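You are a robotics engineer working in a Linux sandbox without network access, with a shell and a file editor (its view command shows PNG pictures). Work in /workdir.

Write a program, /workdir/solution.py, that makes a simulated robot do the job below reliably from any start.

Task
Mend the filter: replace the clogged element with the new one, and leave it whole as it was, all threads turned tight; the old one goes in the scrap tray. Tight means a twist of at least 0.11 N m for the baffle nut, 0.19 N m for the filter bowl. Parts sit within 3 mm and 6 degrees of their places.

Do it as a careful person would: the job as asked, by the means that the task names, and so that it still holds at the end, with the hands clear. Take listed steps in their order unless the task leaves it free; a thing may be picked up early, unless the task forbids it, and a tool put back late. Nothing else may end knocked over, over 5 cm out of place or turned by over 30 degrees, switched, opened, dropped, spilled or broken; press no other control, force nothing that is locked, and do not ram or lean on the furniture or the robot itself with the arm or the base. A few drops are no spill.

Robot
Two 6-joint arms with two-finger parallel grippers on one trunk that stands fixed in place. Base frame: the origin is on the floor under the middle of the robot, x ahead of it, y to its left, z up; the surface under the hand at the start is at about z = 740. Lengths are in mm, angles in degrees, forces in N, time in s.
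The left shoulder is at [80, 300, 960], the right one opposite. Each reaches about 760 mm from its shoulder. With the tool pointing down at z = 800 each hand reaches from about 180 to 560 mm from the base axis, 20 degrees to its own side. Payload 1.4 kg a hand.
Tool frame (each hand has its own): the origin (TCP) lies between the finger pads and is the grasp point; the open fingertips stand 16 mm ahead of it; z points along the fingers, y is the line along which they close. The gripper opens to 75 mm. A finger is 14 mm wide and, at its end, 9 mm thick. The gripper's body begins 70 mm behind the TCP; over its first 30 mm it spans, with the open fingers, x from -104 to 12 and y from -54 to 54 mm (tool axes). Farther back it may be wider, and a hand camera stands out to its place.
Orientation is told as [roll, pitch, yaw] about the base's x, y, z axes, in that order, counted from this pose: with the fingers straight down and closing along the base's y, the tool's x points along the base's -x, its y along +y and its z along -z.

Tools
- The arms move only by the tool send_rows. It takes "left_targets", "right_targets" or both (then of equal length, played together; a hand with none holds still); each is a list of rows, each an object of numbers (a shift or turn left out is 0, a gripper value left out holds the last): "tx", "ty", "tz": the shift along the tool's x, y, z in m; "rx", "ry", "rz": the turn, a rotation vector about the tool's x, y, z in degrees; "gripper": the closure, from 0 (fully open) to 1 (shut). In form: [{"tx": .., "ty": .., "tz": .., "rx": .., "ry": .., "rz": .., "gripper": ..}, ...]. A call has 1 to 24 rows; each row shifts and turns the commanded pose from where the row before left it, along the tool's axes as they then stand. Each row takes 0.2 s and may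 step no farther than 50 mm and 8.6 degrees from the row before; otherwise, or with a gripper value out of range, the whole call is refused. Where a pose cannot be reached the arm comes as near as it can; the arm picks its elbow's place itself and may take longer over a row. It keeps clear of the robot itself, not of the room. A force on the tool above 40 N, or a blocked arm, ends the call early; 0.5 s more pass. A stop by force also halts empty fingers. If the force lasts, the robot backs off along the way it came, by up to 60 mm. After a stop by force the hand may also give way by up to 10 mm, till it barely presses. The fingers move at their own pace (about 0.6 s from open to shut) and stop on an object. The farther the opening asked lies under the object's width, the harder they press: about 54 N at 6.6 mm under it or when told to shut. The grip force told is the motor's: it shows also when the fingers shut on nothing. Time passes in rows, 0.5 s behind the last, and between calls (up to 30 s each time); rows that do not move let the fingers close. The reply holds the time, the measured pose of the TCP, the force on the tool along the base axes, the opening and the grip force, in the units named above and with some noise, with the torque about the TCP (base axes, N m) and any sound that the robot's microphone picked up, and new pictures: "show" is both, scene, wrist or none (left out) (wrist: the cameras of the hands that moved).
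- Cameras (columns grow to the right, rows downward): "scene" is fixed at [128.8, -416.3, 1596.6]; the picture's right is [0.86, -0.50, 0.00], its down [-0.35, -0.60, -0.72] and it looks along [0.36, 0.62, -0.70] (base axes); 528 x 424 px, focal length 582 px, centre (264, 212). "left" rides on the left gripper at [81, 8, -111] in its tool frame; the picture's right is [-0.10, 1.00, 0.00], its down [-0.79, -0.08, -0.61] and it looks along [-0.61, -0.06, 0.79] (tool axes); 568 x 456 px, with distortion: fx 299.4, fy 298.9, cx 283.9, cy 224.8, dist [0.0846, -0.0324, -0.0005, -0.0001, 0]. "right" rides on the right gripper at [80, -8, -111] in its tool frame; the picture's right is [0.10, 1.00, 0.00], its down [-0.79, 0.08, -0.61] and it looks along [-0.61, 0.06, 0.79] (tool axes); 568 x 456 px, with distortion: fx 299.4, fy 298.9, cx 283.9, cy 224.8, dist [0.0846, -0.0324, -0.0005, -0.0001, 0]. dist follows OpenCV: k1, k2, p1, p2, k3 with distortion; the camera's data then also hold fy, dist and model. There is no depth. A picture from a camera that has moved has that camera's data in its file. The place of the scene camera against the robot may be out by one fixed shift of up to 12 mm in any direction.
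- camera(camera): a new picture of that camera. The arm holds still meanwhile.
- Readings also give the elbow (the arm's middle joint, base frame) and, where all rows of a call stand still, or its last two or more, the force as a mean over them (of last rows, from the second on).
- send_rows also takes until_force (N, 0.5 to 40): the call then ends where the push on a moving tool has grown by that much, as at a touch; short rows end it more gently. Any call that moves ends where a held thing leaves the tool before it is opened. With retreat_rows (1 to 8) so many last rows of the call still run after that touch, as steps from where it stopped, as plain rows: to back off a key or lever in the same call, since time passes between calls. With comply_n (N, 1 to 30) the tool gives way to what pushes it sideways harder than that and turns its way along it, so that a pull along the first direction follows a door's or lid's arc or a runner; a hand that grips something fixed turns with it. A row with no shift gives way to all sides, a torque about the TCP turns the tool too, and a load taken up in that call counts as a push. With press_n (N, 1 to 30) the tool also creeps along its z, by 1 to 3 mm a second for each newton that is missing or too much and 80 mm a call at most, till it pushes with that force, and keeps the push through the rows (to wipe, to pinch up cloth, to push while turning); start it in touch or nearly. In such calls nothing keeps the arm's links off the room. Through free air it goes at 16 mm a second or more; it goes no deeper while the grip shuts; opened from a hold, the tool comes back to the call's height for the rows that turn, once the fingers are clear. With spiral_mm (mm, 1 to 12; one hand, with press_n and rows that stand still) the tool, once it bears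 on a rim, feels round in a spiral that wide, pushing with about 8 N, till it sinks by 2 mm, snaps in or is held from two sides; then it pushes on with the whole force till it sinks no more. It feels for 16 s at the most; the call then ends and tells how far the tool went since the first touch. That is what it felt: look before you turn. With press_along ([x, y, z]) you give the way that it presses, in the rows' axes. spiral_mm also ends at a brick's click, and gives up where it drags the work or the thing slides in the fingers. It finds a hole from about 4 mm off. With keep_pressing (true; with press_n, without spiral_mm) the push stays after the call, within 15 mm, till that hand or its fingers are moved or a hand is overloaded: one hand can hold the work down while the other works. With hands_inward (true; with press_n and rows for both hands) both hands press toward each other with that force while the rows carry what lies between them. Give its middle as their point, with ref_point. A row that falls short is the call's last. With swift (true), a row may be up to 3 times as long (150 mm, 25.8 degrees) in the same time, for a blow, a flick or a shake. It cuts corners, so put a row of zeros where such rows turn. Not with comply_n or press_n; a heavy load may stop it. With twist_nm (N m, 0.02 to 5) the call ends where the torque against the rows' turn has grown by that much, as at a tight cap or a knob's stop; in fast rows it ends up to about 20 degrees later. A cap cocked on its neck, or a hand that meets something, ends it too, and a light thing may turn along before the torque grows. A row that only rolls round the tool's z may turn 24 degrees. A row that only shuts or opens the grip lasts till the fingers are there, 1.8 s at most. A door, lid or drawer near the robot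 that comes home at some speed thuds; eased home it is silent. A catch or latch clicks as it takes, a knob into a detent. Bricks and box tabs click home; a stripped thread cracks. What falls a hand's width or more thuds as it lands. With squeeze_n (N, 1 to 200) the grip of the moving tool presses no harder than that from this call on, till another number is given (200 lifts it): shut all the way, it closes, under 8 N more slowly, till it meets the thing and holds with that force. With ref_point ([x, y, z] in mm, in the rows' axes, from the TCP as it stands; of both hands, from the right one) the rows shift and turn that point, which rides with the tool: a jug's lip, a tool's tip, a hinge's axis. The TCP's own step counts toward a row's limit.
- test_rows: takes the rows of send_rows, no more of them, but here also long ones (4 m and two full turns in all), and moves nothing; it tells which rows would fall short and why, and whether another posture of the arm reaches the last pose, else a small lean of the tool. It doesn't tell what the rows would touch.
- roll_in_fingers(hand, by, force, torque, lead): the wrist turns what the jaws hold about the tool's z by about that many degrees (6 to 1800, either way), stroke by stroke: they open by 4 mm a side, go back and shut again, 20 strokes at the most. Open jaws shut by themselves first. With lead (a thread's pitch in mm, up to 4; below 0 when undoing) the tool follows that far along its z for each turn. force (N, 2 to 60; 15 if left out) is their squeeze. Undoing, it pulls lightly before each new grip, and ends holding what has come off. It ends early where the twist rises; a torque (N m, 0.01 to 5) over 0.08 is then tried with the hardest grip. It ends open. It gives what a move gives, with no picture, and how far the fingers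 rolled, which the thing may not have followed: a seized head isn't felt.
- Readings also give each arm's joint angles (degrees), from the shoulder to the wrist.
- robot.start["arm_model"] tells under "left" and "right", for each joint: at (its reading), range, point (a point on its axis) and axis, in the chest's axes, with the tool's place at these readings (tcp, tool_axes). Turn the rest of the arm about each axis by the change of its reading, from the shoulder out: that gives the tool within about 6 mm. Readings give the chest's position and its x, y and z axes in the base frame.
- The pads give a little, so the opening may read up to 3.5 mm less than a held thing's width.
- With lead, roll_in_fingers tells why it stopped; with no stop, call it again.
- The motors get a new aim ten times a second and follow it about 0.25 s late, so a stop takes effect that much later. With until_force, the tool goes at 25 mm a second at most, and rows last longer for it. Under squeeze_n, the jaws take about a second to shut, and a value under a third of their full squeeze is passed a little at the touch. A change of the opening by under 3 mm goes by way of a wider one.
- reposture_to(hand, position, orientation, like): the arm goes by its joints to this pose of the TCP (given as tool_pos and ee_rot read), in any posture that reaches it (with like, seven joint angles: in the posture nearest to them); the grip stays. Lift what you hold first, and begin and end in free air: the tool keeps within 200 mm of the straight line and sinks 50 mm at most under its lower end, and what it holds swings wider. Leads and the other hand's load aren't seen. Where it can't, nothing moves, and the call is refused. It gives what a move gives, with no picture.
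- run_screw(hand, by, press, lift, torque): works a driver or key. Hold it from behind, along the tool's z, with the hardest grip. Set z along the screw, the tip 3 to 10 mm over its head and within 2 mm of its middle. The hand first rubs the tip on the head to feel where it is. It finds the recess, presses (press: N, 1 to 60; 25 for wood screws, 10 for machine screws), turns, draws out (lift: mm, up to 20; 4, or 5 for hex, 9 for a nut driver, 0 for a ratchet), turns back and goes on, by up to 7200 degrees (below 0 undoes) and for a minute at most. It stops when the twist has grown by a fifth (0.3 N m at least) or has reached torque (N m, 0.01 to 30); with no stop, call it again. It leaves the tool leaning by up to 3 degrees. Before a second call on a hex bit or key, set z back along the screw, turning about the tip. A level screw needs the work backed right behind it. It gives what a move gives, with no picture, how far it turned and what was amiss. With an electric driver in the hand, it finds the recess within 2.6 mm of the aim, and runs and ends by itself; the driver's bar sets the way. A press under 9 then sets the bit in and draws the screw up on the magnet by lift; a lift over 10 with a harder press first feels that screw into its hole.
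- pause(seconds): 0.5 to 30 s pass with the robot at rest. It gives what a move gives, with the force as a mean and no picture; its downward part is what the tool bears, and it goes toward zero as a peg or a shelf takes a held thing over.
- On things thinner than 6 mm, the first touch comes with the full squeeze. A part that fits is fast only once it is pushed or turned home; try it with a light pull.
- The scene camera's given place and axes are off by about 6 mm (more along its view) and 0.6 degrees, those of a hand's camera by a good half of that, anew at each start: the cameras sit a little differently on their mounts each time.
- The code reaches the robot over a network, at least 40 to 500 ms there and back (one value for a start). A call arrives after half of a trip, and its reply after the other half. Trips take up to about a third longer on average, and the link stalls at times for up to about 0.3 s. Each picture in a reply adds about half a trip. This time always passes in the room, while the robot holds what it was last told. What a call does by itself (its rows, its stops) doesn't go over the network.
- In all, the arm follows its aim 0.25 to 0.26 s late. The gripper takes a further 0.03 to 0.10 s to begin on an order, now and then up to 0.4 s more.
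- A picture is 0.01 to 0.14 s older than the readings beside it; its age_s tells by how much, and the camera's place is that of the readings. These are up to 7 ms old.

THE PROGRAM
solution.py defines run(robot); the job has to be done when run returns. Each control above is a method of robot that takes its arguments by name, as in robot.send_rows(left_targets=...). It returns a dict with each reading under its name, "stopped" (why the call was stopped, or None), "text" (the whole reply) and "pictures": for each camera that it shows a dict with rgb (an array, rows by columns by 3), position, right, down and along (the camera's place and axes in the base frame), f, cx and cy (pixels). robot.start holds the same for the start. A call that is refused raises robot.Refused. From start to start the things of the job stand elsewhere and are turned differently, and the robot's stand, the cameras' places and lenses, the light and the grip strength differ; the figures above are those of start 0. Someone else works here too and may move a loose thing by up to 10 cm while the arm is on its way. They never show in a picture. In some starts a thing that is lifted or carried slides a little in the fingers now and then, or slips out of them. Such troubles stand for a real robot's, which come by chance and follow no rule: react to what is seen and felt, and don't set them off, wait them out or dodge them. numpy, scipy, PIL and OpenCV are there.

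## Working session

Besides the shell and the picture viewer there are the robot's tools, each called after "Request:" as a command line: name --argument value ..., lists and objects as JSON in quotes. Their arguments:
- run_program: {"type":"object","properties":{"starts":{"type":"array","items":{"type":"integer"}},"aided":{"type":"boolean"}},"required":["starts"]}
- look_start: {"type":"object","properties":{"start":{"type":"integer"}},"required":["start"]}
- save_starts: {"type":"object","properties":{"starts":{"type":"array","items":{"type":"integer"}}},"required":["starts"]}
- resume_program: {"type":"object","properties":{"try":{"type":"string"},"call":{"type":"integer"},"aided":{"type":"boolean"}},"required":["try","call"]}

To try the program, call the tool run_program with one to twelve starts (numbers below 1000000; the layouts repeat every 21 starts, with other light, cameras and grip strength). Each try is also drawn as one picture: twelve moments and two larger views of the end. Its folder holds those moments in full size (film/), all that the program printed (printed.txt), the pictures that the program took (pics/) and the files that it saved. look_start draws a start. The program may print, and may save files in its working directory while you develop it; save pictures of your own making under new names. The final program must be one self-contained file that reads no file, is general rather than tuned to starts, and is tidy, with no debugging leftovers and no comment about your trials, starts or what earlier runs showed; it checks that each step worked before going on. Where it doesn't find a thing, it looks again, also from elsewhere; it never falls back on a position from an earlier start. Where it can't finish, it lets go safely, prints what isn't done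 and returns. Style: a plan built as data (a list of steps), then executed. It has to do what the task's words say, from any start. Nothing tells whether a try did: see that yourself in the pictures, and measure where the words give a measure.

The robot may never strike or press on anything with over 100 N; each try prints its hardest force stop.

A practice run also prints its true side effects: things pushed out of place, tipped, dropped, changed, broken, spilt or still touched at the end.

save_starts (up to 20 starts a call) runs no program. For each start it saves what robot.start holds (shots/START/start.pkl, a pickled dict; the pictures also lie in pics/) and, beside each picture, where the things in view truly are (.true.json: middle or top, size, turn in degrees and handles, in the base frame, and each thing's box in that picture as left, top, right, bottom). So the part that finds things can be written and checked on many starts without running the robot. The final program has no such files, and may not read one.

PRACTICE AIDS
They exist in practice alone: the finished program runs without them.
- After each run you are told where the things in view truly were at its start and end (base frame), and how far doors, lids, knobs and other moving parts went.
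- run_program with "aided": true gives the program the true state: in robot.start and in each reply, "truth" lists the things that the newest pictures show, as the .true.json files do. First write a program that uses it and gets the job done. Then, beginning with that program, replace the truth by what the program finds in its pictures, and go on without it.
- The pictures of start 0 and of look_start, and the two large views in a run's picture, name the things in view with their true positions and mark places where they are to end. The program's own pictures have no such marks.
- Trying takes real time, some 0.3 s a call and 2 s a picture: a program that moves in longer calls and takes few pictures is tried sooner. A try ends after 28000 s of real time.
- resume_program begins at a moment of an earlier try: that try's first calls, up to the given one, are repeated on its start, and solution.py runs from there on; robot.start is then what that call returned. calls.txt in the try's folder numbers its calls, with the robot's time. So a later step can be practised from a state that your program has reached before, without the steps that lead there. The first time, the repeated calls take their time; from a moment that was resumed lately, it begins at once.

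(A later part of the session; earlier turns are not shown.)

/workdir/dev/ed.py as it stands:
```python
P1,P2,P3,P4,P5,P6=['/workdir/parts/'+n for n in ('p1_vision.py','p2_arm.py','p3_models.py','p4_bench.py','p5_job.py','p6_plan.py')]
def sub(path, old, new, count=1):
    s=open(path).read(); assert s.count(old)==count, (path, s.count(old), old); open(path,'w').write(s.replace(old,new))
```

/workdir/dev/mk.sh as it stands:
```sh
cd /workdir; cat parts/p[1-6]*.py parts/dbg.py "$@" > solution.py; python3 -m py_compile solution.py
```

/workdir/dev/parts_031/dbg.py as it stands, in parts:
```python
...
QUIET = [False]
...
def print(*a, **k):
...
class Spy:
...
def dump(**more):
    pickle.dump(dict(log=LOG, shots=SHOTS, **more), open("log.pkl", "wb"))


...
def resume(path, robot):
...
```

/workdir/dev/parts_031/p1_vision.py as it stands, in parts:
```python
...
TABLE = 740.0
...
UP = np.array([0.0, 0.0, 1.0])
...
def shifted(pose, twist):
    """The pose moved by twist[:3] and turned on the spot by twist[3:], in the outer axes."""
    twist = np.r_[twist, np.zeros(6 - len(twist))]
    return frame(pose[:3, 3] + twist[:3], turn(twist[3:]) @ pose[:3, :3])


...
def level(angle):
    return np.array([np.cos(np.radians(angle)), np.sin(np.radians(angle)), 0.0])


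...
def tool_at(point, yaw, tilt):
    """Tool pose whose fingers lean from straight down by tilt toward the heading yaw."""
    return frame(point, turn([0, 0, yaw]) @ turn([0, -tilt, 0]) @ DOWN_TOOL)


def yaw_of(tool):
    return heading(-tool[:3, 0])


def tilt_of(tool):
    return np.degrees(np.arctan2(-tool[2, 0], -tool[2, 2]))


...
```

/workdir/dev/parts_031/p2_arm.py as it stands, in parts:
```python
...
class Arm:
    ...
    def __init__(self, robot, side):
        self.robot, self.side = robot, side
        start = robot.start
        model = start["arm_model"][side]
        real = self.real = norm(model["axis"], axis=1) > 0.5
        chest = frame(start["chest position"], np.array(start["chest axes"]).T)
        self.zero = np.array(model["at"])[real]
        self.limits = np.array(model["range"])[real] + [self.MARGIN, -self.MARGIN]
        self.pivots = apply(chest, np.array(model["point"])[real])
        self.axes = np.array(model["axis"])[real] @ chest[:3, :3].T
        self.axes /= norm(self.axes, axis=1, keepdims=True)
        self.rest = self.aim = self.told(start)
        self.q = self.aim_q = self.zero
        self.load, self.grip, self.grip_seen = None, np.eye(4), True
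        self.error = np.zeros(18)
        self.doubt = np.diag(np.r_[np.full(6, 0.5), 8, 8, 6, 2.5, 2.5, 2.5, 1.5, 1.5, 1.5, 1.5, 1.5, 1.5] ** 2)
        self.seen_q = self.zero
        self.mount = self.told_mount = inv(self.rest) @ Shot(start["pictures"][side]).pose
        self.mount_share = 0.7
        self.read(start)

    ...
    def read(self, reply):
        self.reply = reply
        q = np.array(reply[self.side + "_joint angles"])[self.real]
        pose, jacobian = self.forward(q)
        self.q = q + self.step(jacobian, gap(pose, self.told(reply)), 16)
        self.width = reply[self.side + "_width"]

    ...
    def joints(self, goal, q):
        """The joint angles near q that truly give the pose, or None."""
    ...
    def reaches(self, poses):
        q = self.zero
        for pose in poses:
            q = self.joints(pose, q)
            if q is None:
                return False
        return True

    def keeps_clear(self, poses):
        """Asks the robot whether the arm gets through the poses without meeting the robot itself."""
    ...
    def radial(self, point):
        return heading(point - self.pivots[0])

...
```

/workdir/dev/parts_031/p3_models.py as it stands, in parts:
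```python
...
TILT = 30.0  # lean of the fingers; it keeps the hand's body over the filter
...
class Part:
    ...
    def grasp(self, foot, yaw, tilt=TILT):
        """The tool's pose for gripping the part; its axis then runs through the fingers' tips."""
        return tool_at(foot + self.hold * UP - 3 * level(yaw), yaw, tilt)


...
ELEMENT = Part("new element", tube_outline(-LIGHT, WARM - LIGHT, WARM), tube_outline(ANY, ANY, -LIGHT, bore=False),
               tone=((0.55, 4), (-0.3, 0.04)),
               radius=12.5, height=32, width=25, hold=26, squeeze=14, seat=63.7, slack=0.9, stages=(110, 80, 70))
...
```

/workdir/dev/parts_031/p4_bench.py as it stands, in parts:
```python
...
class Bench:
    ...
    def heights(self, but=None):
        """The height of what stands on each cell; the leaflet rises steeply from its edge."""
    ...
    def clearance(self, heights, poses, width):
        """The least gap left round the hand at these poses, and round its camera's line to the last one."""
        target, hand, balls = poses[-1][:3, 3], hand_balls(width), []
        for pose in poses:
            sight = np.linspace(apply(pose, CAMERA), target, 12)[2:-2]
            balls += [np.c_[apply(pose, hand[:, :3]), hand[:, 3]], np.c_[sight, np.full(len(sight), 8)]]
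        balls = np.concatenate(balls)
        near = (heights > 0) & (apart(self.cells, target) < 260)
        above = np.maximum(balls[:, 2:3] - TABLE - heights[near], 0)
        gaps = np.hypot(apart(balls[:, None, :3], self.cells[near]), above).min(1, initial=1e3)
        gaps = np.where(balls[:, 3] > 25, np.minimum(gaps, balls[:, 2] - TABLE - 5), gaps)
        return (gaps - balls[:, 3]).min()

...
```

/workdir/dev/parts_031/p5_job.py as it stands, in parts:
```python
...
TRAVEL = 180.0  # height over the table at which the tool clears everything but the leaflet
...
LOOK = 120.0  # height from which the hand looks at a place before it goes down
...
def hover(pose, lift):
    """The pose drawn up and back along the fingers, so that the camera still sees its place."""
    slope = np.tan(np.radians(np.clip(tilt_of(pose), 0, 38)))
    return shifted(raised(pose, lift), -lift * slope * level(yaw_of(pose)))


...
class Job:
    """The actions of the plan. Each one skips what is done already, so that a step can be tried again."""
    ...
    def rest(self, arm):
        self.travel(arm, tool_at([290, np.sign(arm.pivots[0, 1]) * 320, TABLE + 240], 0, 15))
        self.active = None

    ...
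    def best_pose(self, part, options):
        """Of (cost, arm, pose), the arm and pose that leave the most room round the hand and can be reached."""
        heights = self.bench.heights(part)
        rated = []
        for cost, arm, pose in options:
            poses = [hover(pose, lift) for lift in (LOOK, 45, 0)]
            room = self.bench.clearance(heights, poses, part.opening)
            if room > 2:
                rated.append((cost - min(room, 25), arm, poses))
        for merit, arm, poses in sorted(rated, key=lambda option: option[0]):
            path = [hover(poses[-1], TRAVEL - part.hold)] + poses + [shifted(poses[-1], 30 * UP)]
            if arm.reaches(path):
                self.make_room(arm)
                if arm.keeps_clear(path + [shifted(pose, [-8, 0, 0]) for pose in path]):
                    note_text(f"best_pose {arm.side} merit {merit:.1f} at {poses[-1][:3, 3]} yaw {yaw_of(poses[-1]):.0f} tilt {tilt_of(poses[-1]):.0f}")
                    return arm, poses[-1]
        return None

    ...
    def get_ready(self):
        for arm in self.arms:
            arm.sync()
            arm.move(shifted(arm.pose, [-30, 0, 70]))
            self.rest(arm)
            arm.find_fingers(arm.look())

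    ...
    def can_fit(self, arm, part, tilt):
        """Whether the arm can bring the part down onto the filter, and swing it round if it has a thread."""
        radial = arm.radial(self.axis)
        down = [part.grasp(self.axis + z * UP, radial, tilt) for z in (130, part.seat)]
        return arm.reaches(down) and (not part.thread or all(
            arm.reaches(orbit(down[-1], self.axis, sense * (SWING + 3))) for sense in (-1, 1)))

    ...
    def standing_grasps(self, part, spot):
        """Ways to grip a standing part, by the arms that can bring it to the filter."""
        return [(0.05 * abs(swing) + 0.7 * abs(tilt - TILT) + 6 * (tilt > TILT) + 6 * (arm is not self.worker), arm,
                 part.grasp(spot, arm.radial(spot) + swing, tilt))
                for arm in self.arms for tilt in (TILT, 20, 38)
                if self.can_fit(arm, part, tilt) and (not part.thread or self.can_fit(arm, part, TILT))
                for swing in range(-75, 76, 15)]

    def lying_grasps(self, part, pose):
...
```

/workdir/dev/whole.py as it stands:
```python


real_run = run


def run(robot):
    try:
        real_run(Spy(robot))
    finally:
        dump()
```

View /workdir/dev/z.png

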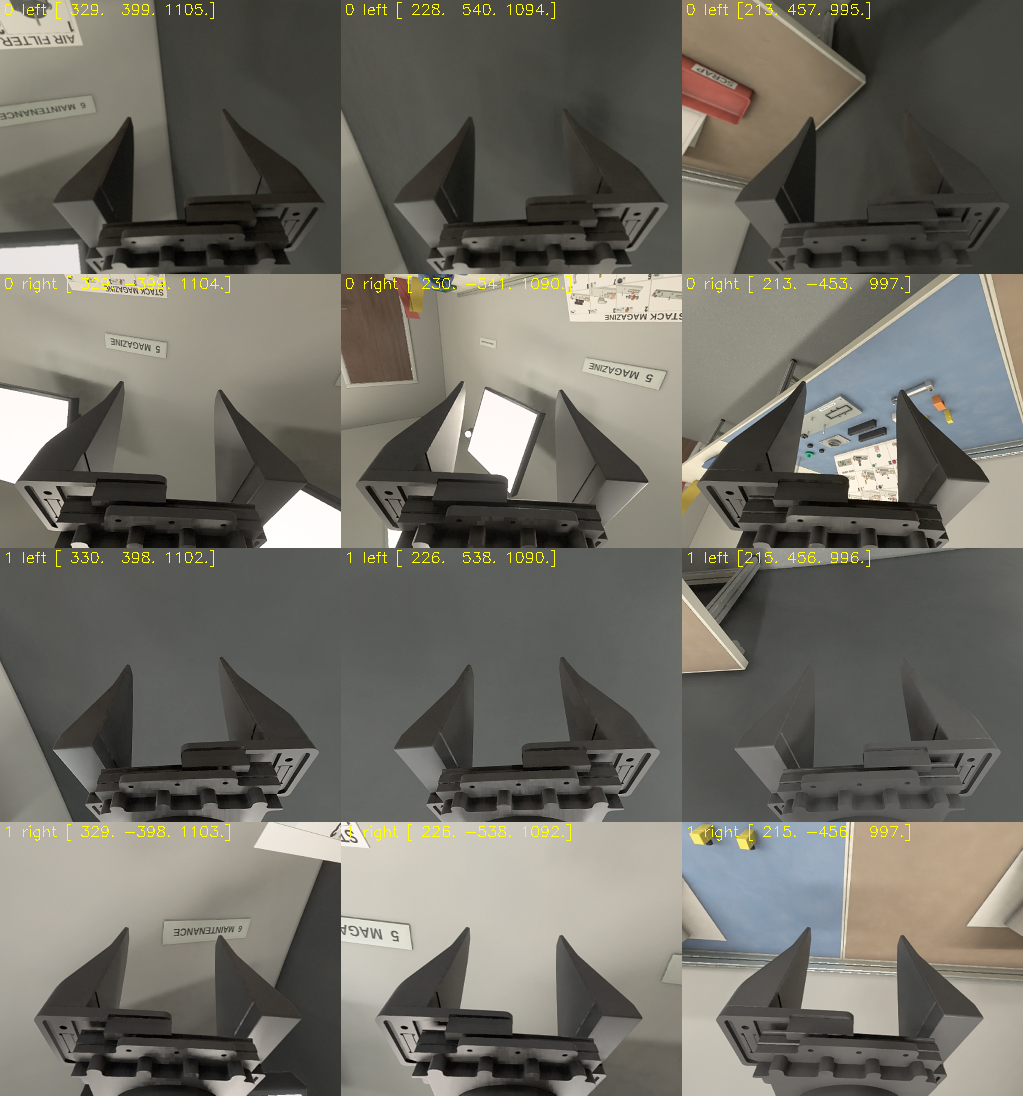

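View /workdir/runs/032_start5/film.png

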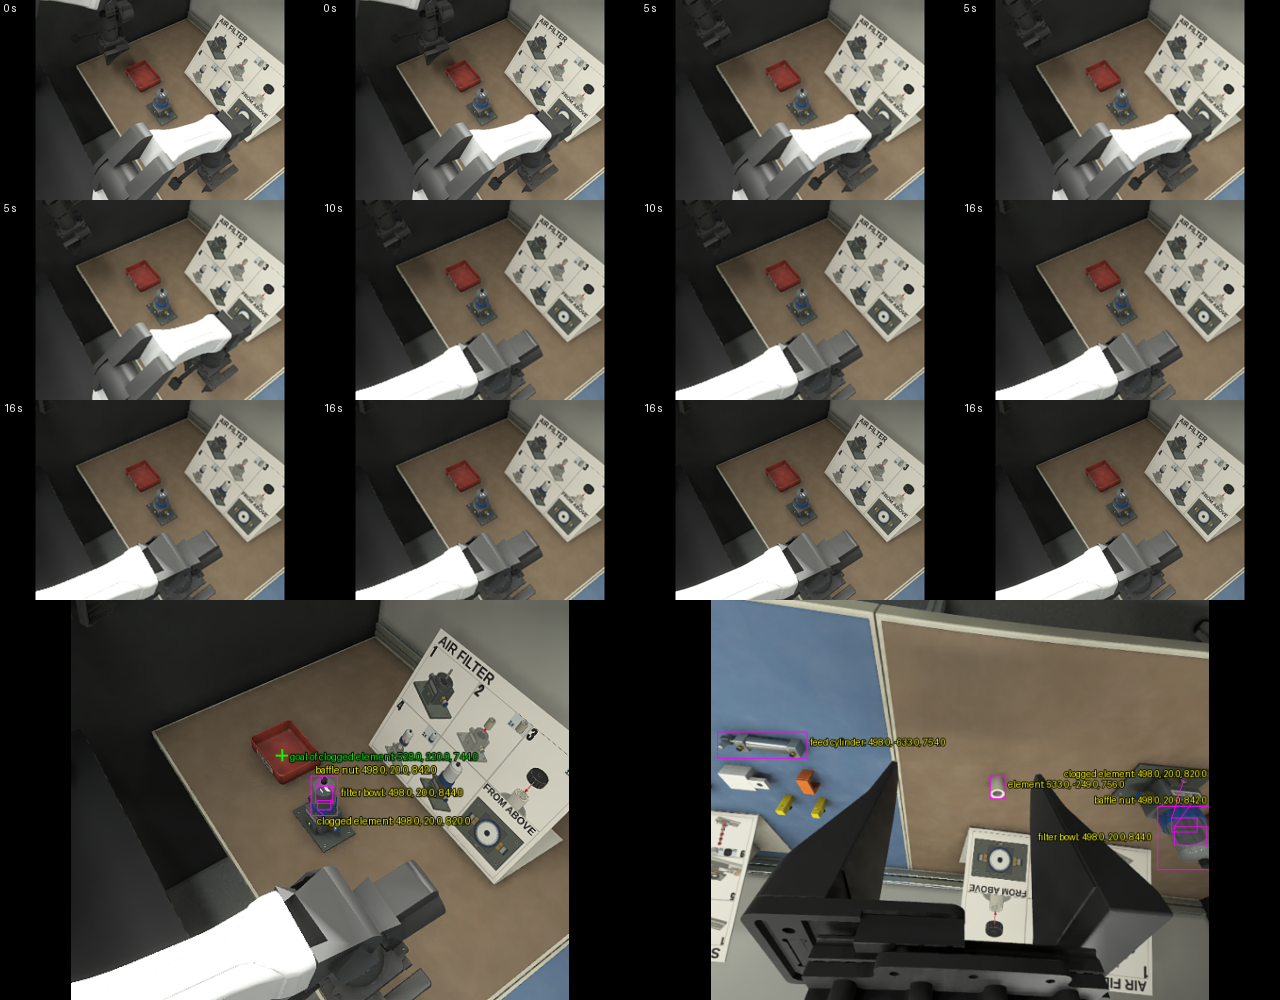

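```bash
cd /workdir && grep -E "CHECKPOINT 4_|found|Trouble" runs/031_start24/debug.txt | head -20; cat > dev/t.py <<'EE'
exec(open('/workdir/dev/lib.py').read())
import glob
f=sorted(glob.glob('/workdir/runs/031_start24/cp_4_fetch_*.pkl'))[-1]
job=resume(f.replace('/workdir/runs/',''),None)
b=job.bench;print(b.spots)
spot=b.spots[ELEMENT];H=b.heights(ELEMENT)
for arm in job.arms:
    print(arm.side,'radial',arm.radial(spot), [ (t,job.can_fit(arm,ELEMENT,t)) for t in (20,30,38)])
    print('     ',*[f'{s:5d}' for s in range(-120,121,15)])
    for tilt in (-30,-20,-10,0,10,20,30,38,50,60):
        row_=[]
        for s in range(-120,121,15):
            p=ELEMENT.grasp(spot,arm.radial(spot)+s,tilt)
            poses=[hover(p,l) for l in (LOOK,45,0)]
            c=b.clearance(H,poses,ELEMENT.opening)
            ok=arm.reaches([hover(p,TRAVEL-26)]+poses+[shifted(p,30*UP)])
            row_.append(f'{c:4.0f}{"*" if ok else " "}')
        print(f'{tilt:5d}',*row_)
EE
python3 dev/t.py
```

```text
CHECKPOINT 4_take_off_misfit call 181
CHECKPOINT 4_fetch call 181
    found new element at [280.44  -8.02 738.51] axis [0. 0. 1.]
Trouble at 'fit the new element': the new element has been moved.
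CHECKPOINT 4_take_off_misfit_192 call 192
CHECKPOINT 4_fetch_192 call 192
    found new element at [196.6  -64.75 738.01] axis [0. 0. 1.]
Trouble at 'fit the new element': no hand can get at the new element.
CHECKPOINT 4_take_off_misfit_197 call 197
CHECKPOINT 4_fetch_197 call 197
    found new element at [196.65 -65.03 738.02] axis [0. 0. 1.]
Trouble at 'fit the new element': no hand can get at the new element.
CHECKPOINT 4_take_off_misfit_202 call 202
CHECKPOINT 4_fetch_202 call 202
    found new element at [196.56 -64.63 738.58] axis [0. 0. 1.]
Trouble at 'fit the new element': no hand can get at the new element.
CHECKPOINT 4_take_off_misfit_207 call 207
CHECKPOINT 4_fetch_207 call 207
    found new element at [196.39 -65.18 737.71] axis [0. 0. 1.]
Trouble at 'fit the new element': no hand can get at the new element.
{Part(name='new element', outline=<function tube_outline.<locals>.outline at 0x7fc8e6d11a80>, fallen_outline=<function tube_outline.<locals>.outline at 0x7fc8e6d125c0>, tone=((0.55, 4), (-0.3, 0.04)), radius=12.5, height=32, width=25, hold=26, squeeze=14, seat=63.7, slack=0.9, stages=(110, 80, 70), thread=None, reversible=True): array([196.39, -65.18, 737.71]), Part(name='bowl', outline=<function bowl_outline at 0x7fc8e6d11580>, fallen_outline=<function fallen_bowl_outline at 0x7fc8e6d11620>, tone=((0.2, 3), (-2, 0)), radius=26.3, height=92, width=46.3, hold=49, squeeze=28, seat=58, slack=1.6, stages=(116, 84, 70), thread=Thread(entry=64, pitch=2, torque=0.45), reversible=False): array([460.58, 116.9 , 738.61]), Part(name='baffle nut', outline=<function nut_outline at 0x7fc8e6d11940>, fallen_outline=<function nut_outline at 0x7fc8e6d11940>, tone=((0.1, 0.72), (-0.3, -0.05)), radius=15.9, height=12.7, width=31, hold=19.5, squeeze=25, seat=95.7, slack=1.1,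 stages=(112, 105), thread=Thread(entry=101.7, pitch=1, torque=0.3), reversible=True): array([ 348.62, -159.76,  739.94]), Part(name='clogged element', outline=<function tube_outline.<locals>.outline at 0x7fc8e6d12ac0>, fallen_outline=<function tube_outline.<locals>.outline at 0x7fc8e6d12b60>, tone=((0.15, 0.85), (0.04, 0.43)), radius=12.5, height=32, width=25, hold=26, squeeze=14, seat=63.7, slack=0.9, stages=(110, 80, 70), thread=None, reversible=True): array([593.82,  68.89, 741.93])}
left radial -69.51956484969824 [(20, True), (30, True), (38, True)]
       -120  -105   -90   -75   -60   -45   -30   -15     0    15    30    45    60    75    90   105   120
  -30  -47   -48*  -48*  -48*  -47*  -49   -30   -21   -10     1     5     1    -0*    0*    1*    3*    2 
  -20  -47   -46*  -47*  -47*  -47*  -46*  -27*  -21*  -13*   -2*   -1*   -4*   -5*   -5*   -4*   -2*    1 
  -10  -34   -34*  -34*  -34*  -34*  -31*  -26*  -22*  -15*   -9*   -9*   -9*   -9*   -9*   -9*   -9*   -9 
    0  -26   -27*  -28*  -27*  -27*  -26*  -27*  -21*  -20*  -21*  -21*  -21*  -21*  -21*  -21*  -21*  -21 
   10  -28   -26*  -27*  -26*  -26*  -26*  -26*  -23*  -33*  -33*  -33*  -32*  -33*  -34*  -34*  -33*  -34 
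   20  -25   -27   -26*  -25*  -27*  -26*  -27*  -24*  -33*  -32*  -34*  -33*  -34*  -32*  -33*  -34   -33 
   30  -21   -19   -23   -22*  -23*  -22*  -22*  -24*  -34*  -33*  -34*  -34*  -33*  -33*  -32   -33   -32 
   38   -6    -4   -10   -15   -18*  -18*  -21*  -25*  -33*  -33*  -33*  -33*  -33*  -32*  -34   -33   -35 
   50   -2    -6    -2    -2    -5*  -11*  -20*  -26*  -34*  -37*  -37*  -37*  -37*  -37   -37   -37   -37 
   60  -27   -27   -27   -27   -27*  -27*  -27*  -27*  -46*  -48*  -49*  -48*  -49*  -48   -48   -49   -47 
right radial 59.84998036985132 [(20, True), (30, True), (38, True)]
       -120  -105   -90   -75   -60   -45   -30   -15     0    15    30    45    60    75    90   105   120
  -30   -2     3*    2*    0*   -0*    0*    2*    3*   -2*  -14*  -23*  -39*  -48*  -49*  -50*  -49*  -49 
  -20   -6     1*   -4*   -4*   -6*   -4*   -4*    1*   -6*  -16*  -23*  -35*  -47*  -46*  -47*  -47*  -47 
  -10  -10    -9*   -9*   -9*   -9*   -9*   -9*   -9*  -10*  -18*  -23*  -27*  -33*  -34*  -34*  -34*  -34 
    0  -21   -21*  -21*  -21*  -21*  -21*  -21*  -21*  -21*  -18*  -23*  -26*  -26*  -27*  -27*  -27*  -27 
   10  -34   -33*  -32*  -33*  -33*  -33*  -33*  -32*  -34*  -26*  -23*  -28*  -27*  -27*  -26*  -27*  -28 
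   20  -33   -33   -33*  -34*  -33*  -34*  -33*  -33*  -33*  -30*  -23*  -27*  -26*  -26*  -25*  -27   -26 
   30  -34   -33   -33   -34*  -34*  -33*  -33*  -32*  -34*  -32*  -23*  -22*  -22*  -22*  -22   -22   -17 
   38  -34   -33   -34   -33   -33*  -33*  -34*  -32*  -33*  -35*  -23*  -19*  -19*  -17   -14    -8    -1 
   50  -37   -37   -37   -37   -37   -37*  -37*  -37   -37   -34   -23*  -17*   -9    -2    -5    -2    -7 
   60  -49   -49   -48   -49   -48   -49   -48   -49   -49   -38   -27   -27   -27   -27   -27   -27   -27 
```

```bash
cd /workdir && cat > dev/e12.py <<'EE'


def run(robot):
    robot = Spy(robot)
    QUIET[0] = True
    try:
        job = Job(robot)
        job.get_ready()
        globals()["note_text"] = lambda t: TEXT.append(t)
        for spot in ([197., -54, 740], [230., -54, 740]):
          spot = np.array(spot)
          for arm in job.arms:
            print(arm.side, spot, 'radial', arm.radial(spot))
            print('     ', *[f'{s:3d}' for s in range(-105, 106, 15)])
            for tilt in (-30, -20, -10, 0, 10, 20, 30, 38, 50):
                out = []
                for s in range(-105, 106, 15):
                    p = ELEMENT.grasp(spot, arm.radial(spot) + s, tilt)
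                    path = [hover(p, l) for l in (154, LOOK, 45, 0)]
                    if not arm.reaches(path):
                        out.append("  -")
                    elif arm.keeps_clear(path):
                        out.append(" OK")
                    else:
                        out.append("  x" if "other arm" not in TEXT[-1] else "  a")
                print(f'{tilt:5d}', *out)
        for t in TEXT[:200:20]: print(t)
    finally:
        dump()
TEXT = []
EE
sh dev/mk.sh dev/e12.py
```

```text
(no output)
```

Request:
run_program --starts '[3]' --aided true

```text
start 3: the program ran to its end; ended at 90 s after 458 calls; force stops 0; side effects: none; picture: runs/033_start3/film.png
truly, at the start (base frame, mm): element middle [283.0, -1.0, 756.0], turned -79.0 degrees; baffle nut middle [437.0, -55.0, 842.0], turned -135.0 degrees; filter bowl middle [437.0, -55.0, 844.0], turned -135.0 degrees; scrap tray top [600.0, 65.0, 744.0], turned -135.0 degrees; leaflet middle [600.0, -344.0, 873.0], turned -143.0 degrees; scrap tray middle [600.0, 65.0, 757.0], turned -135.0 degrees
truly, at the end (base frame, mm): element middle [283.0, -1.0, 756.0], turned -79.0 degrees; baffle nut middle [437.0, -55.0, 842.0], turned -135.0 degrees; filter bowl middle [437.0, -55.0, 844.0], turned -135.0 degrees; clogged element middle [437.0, -55.0, 820.0], turned -135.0 degrees; scrap tray top [600.0, 65.0, 744.0], turned -135.0 degrees; leaflet middle [600.0, -344.0, 873.0], turned -143.0 degrees
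```

```bash
cd /workdir && grep -v fit runs/033_start3/debug.txt | cut -c1-330
```

```text
left [197. -54. 740.] radial -68.84328098039737
      -105 -90 -75 -60 -45 -30 -15   0  15  30  45  60  75  90 105
  -30   x   x   x   x   x   -   -   -   -   -  OK  OK  OK  OK   x
  -20   x   x   x   x   x   x   x   x   x   x  OK  OK  OK  OK   x
  -10   x   x   x   x   x   x   x   x   x   x   x  OK  OK  OK   x
    0   x   x   x   x   x   x   x   x   x   x   x  OK  OK  OK   x
   10   x   x   x   x   x   x   x   x   x   x   x   x   x   x   x
   20   -   x   x   x   x   x   x   x   x   x   x   x   x   x   -
   30   -   -   x   x   x   x   x   x   x   x   x   x   x   -   -
   38   -   -   x   x   x   x   x   x   x   x   x   x   x   -   -
   50   -   -   -   x   x   x   x   x   x   x   x   x   -   -   -
right [197. -54. 740.] radial 60.88610398054285
      -105 -90 -75 -60 -45 -30 -15   0  15  30  45  60  75  90 105
  -30   x   x  OK  OK  OK   x   x   x   x   x   x   x   x   x   x
  -20   x   x  OK  OK  OK   x   x   x   x   x   x   x   x   x   x
  -10   x   x  OK  OK  OK   x   x   x   x   x   x   x   x   x   x
    0   x   x  OK  OK  OK   x   x   x   x   x   x   x   x   x   x
   10   x   x   x   x   x   x   x   x   x   x   x   x   x   x   x
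   20   -   x   x   x   x   x   x   x   x   x   x   x   x   x   -
   30   -   -   x   x   x   x   x   x   x   x   x   x   x   -   -
   38   -   -   -   x   x   x   x   x   x   x   x   x   -   -   -
   50   -   -   -   -   x   x   -   -   -   x   x   -   -   -   -
left [230. -54. 740.] radial -64.34847153494745
      -105 -90 -75 -60 -45 -30 -15   0  15  30  45  60  75  90 105
  -30   x   x   x   x   -   -   -   -   -   -   -  OK  OK  OK  OK
  -20   x   x   x   x   x   x  OK  OK  OK  OK  OK  OK  OK  OK  OK
  -10   x   x   x   x   x   x  OK  OK  OK  OK  OK  OK  OK  OK  OK
    0   x   x   x   x   x   x  OK  OK  OK  OK  OK  OK  OK  OK  OK
   10   x   x   x   x   x   x   x   x   x   x   x   x   x   x   x
   20   -   x   x   x   x   x   x   x   x   x   x   x   x   x   -
   30   -   -   x   x   x   x   x   x   x   x   x   x   x   -   -
   38   -   -   x   x   x  OK   x   x   x   x   x   x   x   -   -
   50   -   -   -  OK  OK  OK   x   x   x   x   x   x   -   -   -
right [230. -54. 740.] radial 55.35332004392945
      -105 -90 -75 -60 -45 -30 -15   0  15  30  45  60  75  90 105
  -30  OK  OK  OK  OK  OK  OK  OK  OK  OK  OK   x   x   x   x   x
  -20  OK  OK  OK  OK  OK  OK  OK  OK  OK  OK   x   x   x   x   x
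  -10  OK  OK  OK  OK  OK  OK  OK  OK  OK  OK   x   x   x   x   x
    0  OK  OK  OK  OK  OK  OK  OK  OK  OK  OK   x   x   x   x   x
   10   x   x   x   x   x   x   x   x   x  OK   x   x   x   x   x
   20   -   x   x   x   x   x   x   x   x   x   x   x   x   x   -
   30   -   -   x   x   x   x   x   x   x   x   x   x   x   -   -
   38   -   -   -   x   x   x   x   x   x   x   x   x   -   -   -
   50   -   -   -   -   x   x   -   -   -   x  OK   -   -   -   -
left hand would fall short: row 3, 4 (row 3: the arm would meet the robot's body; short by 54.0 mm and 11.0 degrees; no clear posture reaches the last pose from here)
every row is in reach
left hand would fall short: row 3, 4 (row 3: the arm would meet the robot's body; short by 52.0 mm and 0.0 degrees; no clear posture reaches the last pose from here)
left hand would fall short: row 3, 4 (row 3: the arm would meet the robot's body; short by 66.0 mm and 0.0 degrees; no clear posture reaches the last pose from here)
left hand would fall short: row 3, 4 (row 3: the arm would meet the robot's body; short by 71.0 mm and 0.0 degrees; no clear posture reaches the last pose from here; it does with the tool turned by [2.0, 15.0, 0.0] degrees about the base axes)
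left hand would fall short: row 3, 4 (row 3: the arm would meet the robot's body; short by 85.0 mm and 0.0 degrees; no clear posture reaches the last pose from here)
right hand would fall short: row 3, 4 (row 3: the arm would meet the robot's body; short by 65.0 mm and 14.0 degrees; no clear posture reaches the last pose from here; it does with the tool turned by [-11.0, 10.0, 0.0] degrees about the base axes)
right hand would fall short: row 3, 4 (row 3: the arm would meet the robot's body; short by 65.0 mm and 10.0 degrees; no clear posture reaches the last pose from here)
right hand would fall short: row 3, 4 (row 3: the arm would meet the robot's body; short by 39.0 mm and 0.0 degrees; no clear posture reaches the last pose from here; it does with the tool turned by [-4.0, 14.0, 0.0] degrees about the base axes)
right hand would fall short: row 3, 4 (row 3: the arm would meet the robot's body; short by 68.0 mm and 0.0 degrees; no clear posture reaches the last pose from here)
```

```bash
cd /workdir && cat > dev/t.py <<'EE'
exec(open('dev/ed.py').read())
sub(P3,'''        return tool_at(foot + self.hold * UP - 3 * level(yaw), yaw, tilt)''','''        return tool_at(foot + self.hold * UP - 0.1 * tilt * level(yaw), yaw, tilt)''')
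sub(P4,'np.full(len(sight), 8)','np.full(len(sight), 4)')
sub(P5,'''tool_at([290, np.sign(arm.pivots[0, 1]) * 320, TABLE + 240], 0, 15)''','''tool_at([235, arm.outward * 355, TABLE + 260], 0, 15)''')
sub(P5,'''shifted(pose, [-8, 0, 0]) for pose in path''','''shifted(pose, [-8, -20 * arm.outward, 0]) for pose in path''')
sub(P2,'''        self.robot, self.side = robot, side
''','''        self.robot, self.side, self.outward = robot, side, 1 if side == "left" else -1
''')
sub(P5,'''        """Ways to grip a standing part, by the arms that can bring it to the filter."""
        return [(0.05 * abs(swing) + 0.7 * abs(tilt - TILT) + 6 * (tilt > TILT) + 6 * (arm is not self.worker), arm,
                 part.grasp(spot, arm.radial(spot) + swing, tilt))
                for arm in self.arms for tilt in (TILT, 20, 38)
                if self.can_fit(arm, part, tilt) and (not part.thread or self.can_fit(arm, part, TILT))
                for swing in range(-75, 76, 15)]
''','''        """Ways to grip a standing part; the dear ones only serve to bring it to a better place."""
        options = []
        for arm, (tilt, cost) in product(self.arms, ((TILT, 0), (20, 7), (38, 12), (0, 60), (-12, 60), (-25, 60))):
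            if tilt <= 0 or self.can_fit(arm, part, tilt) and (not part.thread or self.can_fit(arm, part, TILT)):
                options += [(cost + 0.05 * abs(swing) + 6 * (arm is not self.worker), arm,
                             part.grasp(spot, arm.radial(spot) + swing, tilt)) for swing in range(-90, 91, 15)]
        return options
''')
EE
python3 dev/t.py; cat > dev/t.py <<'EE'
exec(open('/workdir/dev/lib.py').read())
import glob,time
f=sorted(glob.glob('/workdir/runs/031_start24/cp_4_fetch_*.pkl'))[-1]
job=resume(f.replace('/workdir/runs/',''),None)
for a in job.arms: a.outward=1 if a.side=='left' else -1; print(a.joints(tool_at([235, a.outward * 355, TABLE + 260], 0, 15),a.zero), a.limits.T)
b=job.bench;H=b.heights(ELEMENT)
for x in (185,197,210,225,240,255,270):
  for y in (-54,-110):
    spot=np.array([x,y,740.]);t=time.time()
    out=[]
    for cost,arm,pose in job.standing_grasps(ELEMENT,spot):
        poses=[hover(pose,l) for l in (LOOK,45,0)]
        room=b.clearance(H,poses,ELEMENT.opening)
        path=[hover(pose,TRAVEL-26)]+poses+[shifted(pose,30*UP)]
        if room>2 and arm.reaches(path+[shifted(p,[-8,-20*arm.outward,0]) for p in path]): out.append((round(cost-min(room,25)),arm.side[0],round(yaw_of(pose)),round(tilt_of(pose))))
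    print(x,y,len(out),sorted(out)[:9],round(time.time()-t,1))
EE
python3 dev/t.py
```

```text
[-18.15 -20.03 114.97  70.07  84.59 -17.23] [[-141.  -81.    9.  -81.    9. -111.]
 [ 166.  111.  168.   81.  171.  111.]]
[-17.58 -23.29 117.64  71.29  85.46 -17.  ] [[-141.  -81.    9.  -81.    9. -111.]
 [ 166.  111.  168.   81.  171.  111.]]
185 -54 0 [] 5.2
185 -110 0 [] 4.9
197 -54 10 [(57, 'l', -24, -25), (59, 'l', -9, -25), (59, 'l', 21, -25), (59, 'r', 46, -25), (60, 'l', 6, -25), (61, 'r', 31, -25), (64, 'r', -29, -25), (64, 'r', 16, -25), (65, 'r', -14, -25)] 6.0
197 -110 9 [(58, 'r', 39, -25), (60, 'l', 3, -25), (60, 'l', 18, -25), (61, 'r', 54, -25), (62, 'r', -36, -25), (62, 'r', 24, -25), (64, 'r', 9, -25), (65, 'r', -21, -25), (65, 'r', -6, -25)] 7.0
210 -54 13 [(48, 'l', -22, -25), (49, 'l', -7, -25), (49, 'r', 44, -25), (50, 'l', 8, -25), (50, 'l', 23, -25), (52, 'r', 29, -25), (52, 'r', 59, -25), (54, 'r', 14, -25), (55, 'r', -31, -25)] 7.3
210 -110 11 [(47, 'r', 52, -25), (50, 'l', 5, -25), (50, 'l', 20, -25), (50, 'r', 37, -25), (53, 'r', 22, -25), (54, 'r', -38, -25), (54, 'r', 7, -25), (55, 'r', -23, -25), (55, 'r', -8, -25)] 7.1
225 -54 32 [(-3, 'l', -95, 30), (5, 'l', -95, 20), (5, 'r', 101, 30), (6, 'l', -80, 20), (7, 'l', -125, 38), (7, 'l', -110, 38), (8, 'l', -95, 38), (11, 'r', 86, 20), (13, 'r', 101, 38)] 8.2
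225 -110 25 [(-3, 'l', -98, 30), (4, 'r', 94, 30), (5, 'l', -83, 20), (6, 'l', -128, 38), (7, 'l', -113, 38), (7, 'l', -98, 38), (11, 'r', 94, 20), (12, 'r', 79, 20), (15, 'r', 94, 38)] 7.6
240 -54 61 [(-18, 'l', -93, 30), (-14, 'l', -108, 30), (-12, 'l', -78, 30), (-11, 'r', 99, 30), (-10, 'l', -123, 30), (-10, 'l', -93, 20), (-9, 'l', -138, 30), (-9, 'l', -78, 20), (-8, 'r', 84, 30)] 9.1
240 -110 48 [(-18, 'l', -96, 30), (-14, 'l', -81, 30), (-13, 'l', -111, 30), (-11, 'r', 92, 30), (-10, 'l', -141, 30), (-10, 'l', -126, 30), (-10, 'l', -81, 20), (-9, 'l', -96, 20), (-8, 'l', -126, 38)] 8.5
255 -54 70 [(-24, 'l', -91, 30), (-23, 'l', -106, 30), (-22, 'l', -121, 30), (-22, 'l', -76, 30), (-21, 'l', -136, 30), (-18, 'r', 82, 30), (-17, 'l', -76, 20), (-17, 'r', 97, 30), (-16, 'l', -106, 20)] 9.1
255 -110 55 [(-24, 'l', -95, 30), (-24, 'l', -80, 30), (-23, 'l', -110, 30), (-22, 'l', -125, 30), (-19, 'l', -140, 30), (-17, 'l', -80, 20), (-17, 'r', 89, 30), (-16, 'l', -95, 20), (-16, 'r', 104, 30)] 8.1
270 -54 81 [(-24, 'l', -89, 30), (-24, 'l', -74, 30), (-23, 'l', -104, 30), (-22, 'l', -119, 30), (-21, 'l', -134, 30), (-18, 'r', 80, 30), (-17, 'l', -74, 20), (-17, 'r', 95, 30), (-16, 'l', -104, 20)] 8.1
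270 -110 58 [(-24, 'l', -93, 30), (-24, 'l', -78, 30), (-23, 'l', -108, 30), (-22, 'l', -123, 30), (-18, 'r', 72, 30), (-17, 'l', -78, 20), (-17, 'r', 87, 30), (-16, 'l', -108, 20), (-16, 'l', -93, 20)] 8.4
```

```bash
cd /workdir && sh dev/mk.sh dev/whole.py && rm -rf runs/00[3-9]* runs/01[0-9]*
```

```text
(no output)
```

Request:
run_program --starts '[24,29,36,37,38,39,40,41,42,45,46,53]' --aided true

```text
start 24: the program ran to its end; ended at 1010 s after 415 calls; force stops 0; side effects: none; picture: runs/034_start24/film.png
truly, at the start (base frame, mm): element middle [283.0, -1.0, 756.0], turned -79.0 degrees; baffle nut middle [437.0, -55.0, 842.0], turned -135.0 degrees; filter bowl middle [437.0, -55.0, 844.0], turned -135.0 degrees; clogged element middle [437.0, -55.0, 820.0], turned -135.0 degrees; scrap tray top [600.0, 65.0, 744.0], turned -135.0 degrees; leaflet middle [600.0, -344.0, 873.0], turned -143.0 degrees; scrap tray middle [600.0, 65.0, 757.0], turned -135.0 degrees
truly, at the end (base frame, mm): element middle [437.0, -55.0, 820.0], turned -52.0 degrees; baffle nut middle [437.0, -55.0, 842.0], turned -156.0 degrees; filter bowl middle [437.0, -55.0, 844.0], turned -121.0 degrees; clogged element middle [604.0, 70.0, 760.0], turned -159.0 degrees; scrap tray top [600.0, 65.0, 744.0], turned -135.0 degrees; leaflet middle [600.0, -344.0, 873.0], turned -143.0 degrees
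The filter is mended.

start 29: the program ran to its end; ended at 1085 s after 404 calls; force stops 0; side effects: none; picture: runs/034_start29/film.png
truly, at the start (base frame, mm): element middle [356.0, 65.0, 756.0], turned 172.0 degrees; baffle nut middle [437.0, -55.0, 842.0], turned -135.0 degrees; filter bowl middle [437.0, -55.0, 844.0], turned -135.0 degrees; clogged element middle [437.0, -55.0, 820.0], turned -135.0 degrees; scrap tray top [600.0, 65.0, 744.0], turned -135.0 degrees; scrap tray middle [600.0, 65.0, 757.0], turned -135.0 degrees; leaflet middle [728.0, -203.0, 873.0], turned -123.0 degrees
truly, at the end (base frame, mm): element middle [437.0, -55.0, 820.0], turned 167.0 degrees; baffle nut middle [437.0, -55.0, 842.0], turned 157.0 degrees; filter bowl middle [437.0, -55.0, 844.0], turned -109.0 degrees; clogged element middle [601.0, 57.0, 760.0], turned -85.0 degrees; scrap tray top [599.0, 66.0, 744.0], turned -135.0 degrees
The filter is mended.

start 36: the program ran to its end; ended at 1104 s after 441 calls; force stops 0; side effects: none; picture: runs/034_start36/film.png
truly, at the start (base frame, mm): element middle [321.0, -110.0, 756.0], turned -51.0 degrees; baffle nut middle [437.0, -55.0, 842.0], turned -135.0 degrees; filter bowl middle [437.0, -55.0, 844.0], turned -135.0 degrees; clogged element middle [437.0, -55.0, 820.0], turned -135.0 degrees; scrap tray top [600.0, 65.0, 744.0], turned -135.0 degrees; leaflet middle [676.0, -250.0, 873.0], turned -145.0 degrees; scrap tray middle [600.0, 65.0, 757.0], turned -135.0 degrees; light sensor middle [115.0, -595.0, 761.0], turned -135.0 degrees
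truly, at the end (base frame, mm): element middle [436.0, -55.0, 820.0], turned -40.0 degrees; baffle nut middle [437.0, -55.0, 842.0], turned -169.0 degrees; filter bowl middle [437.0, -55.0, 844.0], turned -111.0 degrees; clogged element middle [606.0, 66.0, 760.0], turned -146.0 degrees; scrap tray top [600.0, 65.0, 744.0], turned -135.0 degrees; light sensor middle [115.0, -595.0, 761.0], turned -135.0 degrees; feed cylinder middle [-24.0, -517.0, 754.0], turned -135.0 degrees
Trouble at 'fit the new element': the new element has been moved.
Trouble at 'fit the new element': the left arm stopped: stopped in row 8 (left hand): the held thing left the tool; the commanded pose is now the measured one.
The filter is mended.

start 37: the program ran to its end; ended at 1072 s after 418 calls; force stops 0; side effects: none; picture: runs/034_start37/film.png
truly, at the start (base frame, mm): element middle [509.0, -100.0, 756.0], turned 113.0 degrees; baffle nut middle [437.0, -55.0, 842.0], turned -135.0 degrees; filter bowl middle [437.0, -55.0, 844.0], turned -135.0 degrees; clogged element middle [437.0, -55.0, 820.0], turned -135.0 degrees; scrap tray top [600.0, 65.0, 744.0], turned -135.0 degrees; leaflet middle [669.0, -290.0, 873.0], turned -138.0 degrees; scrap tray middle [600.0, 65.0, 757.0], turned -135.0 degrees
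truly, at the end (base frame, mm): element middle [437.0, -56.0, 820.0], turned 37.0 degrees; baffle nut middle [437.0, -55.0, 842.0], turned -170.0 degrees; filter bowl middle [437.0, -55.0, 844.0], turned -110.0 degrees; clogged element middle [605.0, 67.0, 760.0], turned -146.0 degrees; scrap tray top [600.0, 65.0, 744.0], turned -135.0 degrees
The filter is mended.

start 38: the program ran to its end; ended at 1034 s after 415 calls; force stops 0; side effects: none; picture: runs/034_start38/film.png
truly, at the start (base frame, mm): element middle [401.0, 47.0, 756.0], turned -3.0 degrees; baffle nut middle [498.0, 70.0, 842.0], turned -90.0 degrees; filter bowl middle [498.0, 70.0, 844.0], turned -90.0 degrees; clogged element middle [498.0, 70.0, 820.0], turned -90.0 degrees; scrap tray top [528.0, 270.0, 744.0], turned -90.0 degrees; scrap tray middle [528.0, 270.0, 757.0], turned -90.0 degrees; feed cylinder middle [498.0, -583.0, 754.0], turned -90.0 degrees; light sensor middle [652.0, -605.0, 761.0], turned -90.0 degrees; leaflet middle [777.0, 83.0, 873.0], turned -87.0 degrees
truly, at the end (base frame, mm): element middle [498.0, 70.0, 820.0], turned 13.0 degrees; baffle nut middle [498.0, 70.0, 842.0], turned -134.0 degrees; filter bowl middle [498.0, 70.0, 844.0], turned -73.0 degrees; clogged element middle [533.0, 264.0, 760.0], turned -97.0 degrees; scrap tray top [528.0, 270.0, 744.0], turned -90.0 degrees; scrap tray middle [528.0, 270.0, 757.0], turned -90.0 degrees; feed cylinder middle [498.0, -583.0, 754.0], turned -90.0 degrees
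The filter is mended.

start 39: the program ran to its end; ended at 1149 s after 434 calls; force stops 0; side effects: none; picture: runs/034_start39/film.png
truly, at the start (base frame, mm): element middle [470.0, -116.0, 756.0], turned 8.0 degrees; baffle nut middle [437.0, -55.0, 842.0], turned -135.0 degrees; filter bowl middle [437.0, -55.0, 844.0], turned -135.0 degrees; scrap tray top [600.0, 65.0, 744.0], turned -135.0 degrees; leaflet middle [563.0, -318.0, 873.0], turned -134.0 degrees; scrap tray middle [600.0, 65.0, 757.0], turned -135.0 degrees
truly, at the end (base frame, mm): element middle [437.0, -56.0, 820.0], turned 98.0 degrees; baffle nut middle [437.0, -55.0, 842.0], turned -155.0 degrees; filter bowl middle [437.0, -55.0, 844.0], turned -109.0 degrees; clogged element middle [607.0, 68.0, 760.0], turned -146.0 degrees; scrap tray top [600.0, 65.0, 744.0], turned -135.0 degrees; leaflet middle [563.0, -318.0, 873.0], turned -134.0 degrees
The filter is mended.

start 40: the program ran to its end; ended at 1030 s after 395 calls; force stops 0; side effects: none; picture: runs/034_start40/film.png
truly, at the start (base frame, mm): element middle [402.0, 29.0, 756.0], turned 141.0 degrees; baffle nut middle [437.0, -55.0, 842.0], turned -135.0 degrees; filter bowl middle [437.0, -55.0, 844.0], turned -135.0 degrees; clogged element middle [437.0, -55.0, 820.0], turned -135.0 degrees; scrap tray top [600.0, 65.0, 744.0], turned -135.0 degrees; leaflet middle [640.0, -325.0, 873.0], turned -141.0 degrees; scrap tray middle [600.0, 65.0, 757.0], turned -135.0 degrees
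truly, at the end (base frame, mm): element middle [437.0, -55.0, 820.0], turned 148.0 degrees; baffle nut middle [437.0, -55.0, 842.0], turned -131.0 degrees; filter bowl middle [437.0, -55.0, 844.0], turned -111.0 degrees; clogged element middle [604.0, 58.0, 760.0], turned -86.0 degrees; scrap tray top [600.0, 65.0, 744.0], turned -135.0 degrees; leaflet middle [640.0, -325.0, 873.0], turned -141.0 degrees
The filter is mended.

start 41: the program ran to its end; ended at 1019 s after 407 calls; force stops 0; side effects: none; picture: runs/034_start41/film.png
truly, at the start (base frame, mm): element middle [494.0, -188.0, 756.0], turned 7.0 degrees; baffle nut middle [498.0, 20.0, 842.0], turned -90.0 degrees; filter bowl middle [498.0, 20.0, 844.0], turned -90.0 degrees; clogged element middle [498.0, 20.0, 820.0], turned -90.0 degrees; scrap tray top [528.0, 220.0, 744.0], turned -90.0 degrees; scrap tray middle [528.0, 220.0, 757.0], turned -90.0 degrees; feed cylinder middle [498.0, -633.0, 754.0], turned -90.0 degrees; light sensor middle [652.0, -590.0, 761.0], turned -90.0 degrees; leaflet middle [796.0, -105.0, 873.0], turned -75.0 degrees; light sensor middle [652.0, -655.0, 761.0], turned -90.0 degrees
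truly, at the end (base frame, mm): element middle [498.0, 20.0, 820.0], turned 3.0 degrees; baffle nut middle [498.0, 20.0, 842.0], turned -124.0 degrees; filter bowl middle [498.0, 20.0, 844.0], turned -64.0 degrees; clogged element middle [534.0, 226.0, 760.0], turned -97.0 degrees; scrap tray top [528.0, 220.0, 744.0], turned -90.0 degrees; scrap tray middle [528.0, 220.0, 757.0], turned -90.0 degrees; feed cylinder middle [498.0, -633.0, 754.0], turned -90.0 degrees
The filter is mended.

start 42: the program ran to its end; ended at 1054 s after 398 calls; force stops 0; side effects: none; picture: runs/034_start42/film.png
truly, at the start (base frame, mm): element middle [517.0, 20.0, 756.0], turned -23.0 degrees; baffle nut middle [498.0, 120.0, 842.0], turned -90.0 degrees; filter bowl middle [498.0, 120.0, 844.0], turned -90.0 degrees; clogged element middle [498.0, 120.0, 820.0], turned -90.0 degrees; scrap tray top [528.0, 320.0, 744.0], turned -90.0 degrees; scrap tray middle [528.0, 320.0, 757.0], turned -90.0 degrees; feed cylinder middle [498.0, -533.0, 754.0], turned -90.0 degrees; leaflet middle [718.0, 111.0, 873.0], turned -91.0 degrees; light sensor middle [652.0, -555.0, 761.0], turned -90.0 degrees; pusher middle [588.0, -597.0, 752.0], turned -90.0 degrees
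truly, at the end (base frame, mm): element middle [498.0, 121.0, 820.0], turned 23.0 degrees; baffle nut middle [498.0, 120.0, 842.0], turned -135.0 degrees; filter bowl middle [498.0, 120.0, 844.0], turned -62.0 degrees; clogged element middle [531.0, 319.0, 760.0], turned -111.0 degrees; scrap tray top [528.0, 320.0, 744.0], turned -90.0 degrees; scrap tray middle [528.0, 320.0, 757.0], turned -90.0 degrees; feed cylinder middle [498.0, -533.0, 754.0], turned -90.0 degrees
The filter is mended.

start 45: the program ran to its end; ended at 1088 s after 402 calls; force stops 0; side effects: none; picture: runs/034_start45/film.png
truly, at the start (base frame, mm): element middle [283.0, -1.0, 756.0], turned -79.0 degrees; baffle nut middle [437.0, -55.0, 842.0], turned -135.0 degrees; filter bowl middle [437.0, -55.0, 844.0], turned -135.0 degrees; scrap tray top [600.0, 65.0, 744.0], turned -135.0 degrees; leaflet middle [600.0, -344.0, 873.0], turned -143.0 degrees; scrap tray middle [600.0, 65.0, 757.0], turned -135.0 degrees
truly, at the end (base frame, mm): element middle [437.0, -55.0, 820.0], turned -52.0 degrees; baffle nut middle [437.0, -55.0, 842.0], turned -166.0 degrees; filter bowl middle [437.0, -55.0, 844.0], turned -112.0 degrees; clogged element middle [602.0, 70.0, 760.0], turned -159.0 degrees; scrap tray top [600.0, 65.0, 744.0], turned -135.0 degrees; leaflet middle [600.0, -344.0, 873.0], turned -143.0 degrees
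The filter is mended.

start 46: the program ran to its end; ended at 1226 s after 481 calls; force stops 0; side effects: none; picture: runs/034_start46/film.png
truly, at the start (base frame, mm): element middle [571.0, 8.0, 756.0], turned 30.0 degrees; baffle nut middle [498.0, 120.0, 842.0], turned -90.0 degrees; filter bowl middle [498.0, 120.0, 844.0], turned -90.0 degrees; clogged element middle [498.0, 120.0, 820.0], turned -90.0 degrees; scrap tray top [528.0, 320.0, 744.0], turned -90.0 degrees; scrap tray middle [528.0, 320.0, 757.0], turned -90.0 degrees; feed cylinder middle [498.0, -533.0, 754.0], turned -90.0 degrees; light sensor middle [652.0, -555.0, 761.0], turned -90.0 degrees; pusher middle [588.0, -597.0, 752.0], turned -90.0 degrees
truly, at the end (base frame, mm): element middle [497.0, 120.0, 820.0], turned 45.0 degrees; baffle nut middle [498.0, 120.0, 842.0], turned -155.0 degrees; filter bowl middle [498.0, 120.0, 844.0], turned -58.0 degrees; clogged element middle [533.0, 316.0, 760.0], turned -36.0 degrees; scrap tray top [528.0, 320.0, 744.0], turned -90.0 degrees; scrap tray middle [528.0, 320.0, 757.0], turned -90.0 degrees; feed cylinder middle [498.0, -533.0, 754.0], turned -90.0 degrees
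Trouble at 'screw the bowl on': the bowl doesn't go into its place.
The filter is mended.

start 53: the program ran to its end; ended at 1064 s after 415 calls; force stops 0; side effects: none; picture: runs/034_start53/film.png
truly, at the start (base frame, mm): element middle [319.0, -92.0, 756.0], turned -153.0 degrees; baffle nut middle [437.0, -55.0, 842.0], turned -135.0 degrees; filter bowl middle [437.0, -55.0, 844.0], turned -135.0 degrees; clogged element middle [437.0, -55.0, 820.0], turned -135.0 degrees; scrap tray top [600.0, 65.0, 744.0], turned -135.0 degrees; scrap tray middle [600.0, 65.0, 757.0], turned -135.0 degrees; leaflet middle [639.0, -252.0, 873.0], turned -155.0 degrees; light sensor middle [115.0, -595.0, 761.0], turned -135.0 degrees; feed cylinder middle [-24.0, -517.0, 754.0], turned -135.0 degrees; light sensor middle [69.0, -641.0, 761.0], turned -135.0 degrees
truly, at the end (base frame, mm): element middle [437.0, -55.0, 820.0], turned -79.0 degrees; baffle nut middle [437.0, -55.0, 842.0], turned -164.0 degrees; filter bowl middle [437.0, -55.0, 844.0], turned -111.0 degrees; clogged element middle [604.0, 69.0, 760.0], turned -158.0 degrees; scrap tray top [600.0, 65.0, 744.0], turned -135.0 degrees; light sensor middle [115.0, -595.0, 761.0], turned -135.0 degrees; feed cylinder middle [-24.0, -517.0, 754.0], turned -135.0 degrees; light sensor middle [69.0, -641.0, 761.0], turned -135.0 degrees; pusher middle [-6.0, -626.0, 752.0], turned -135.0 degrees
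The filter is mended.
```

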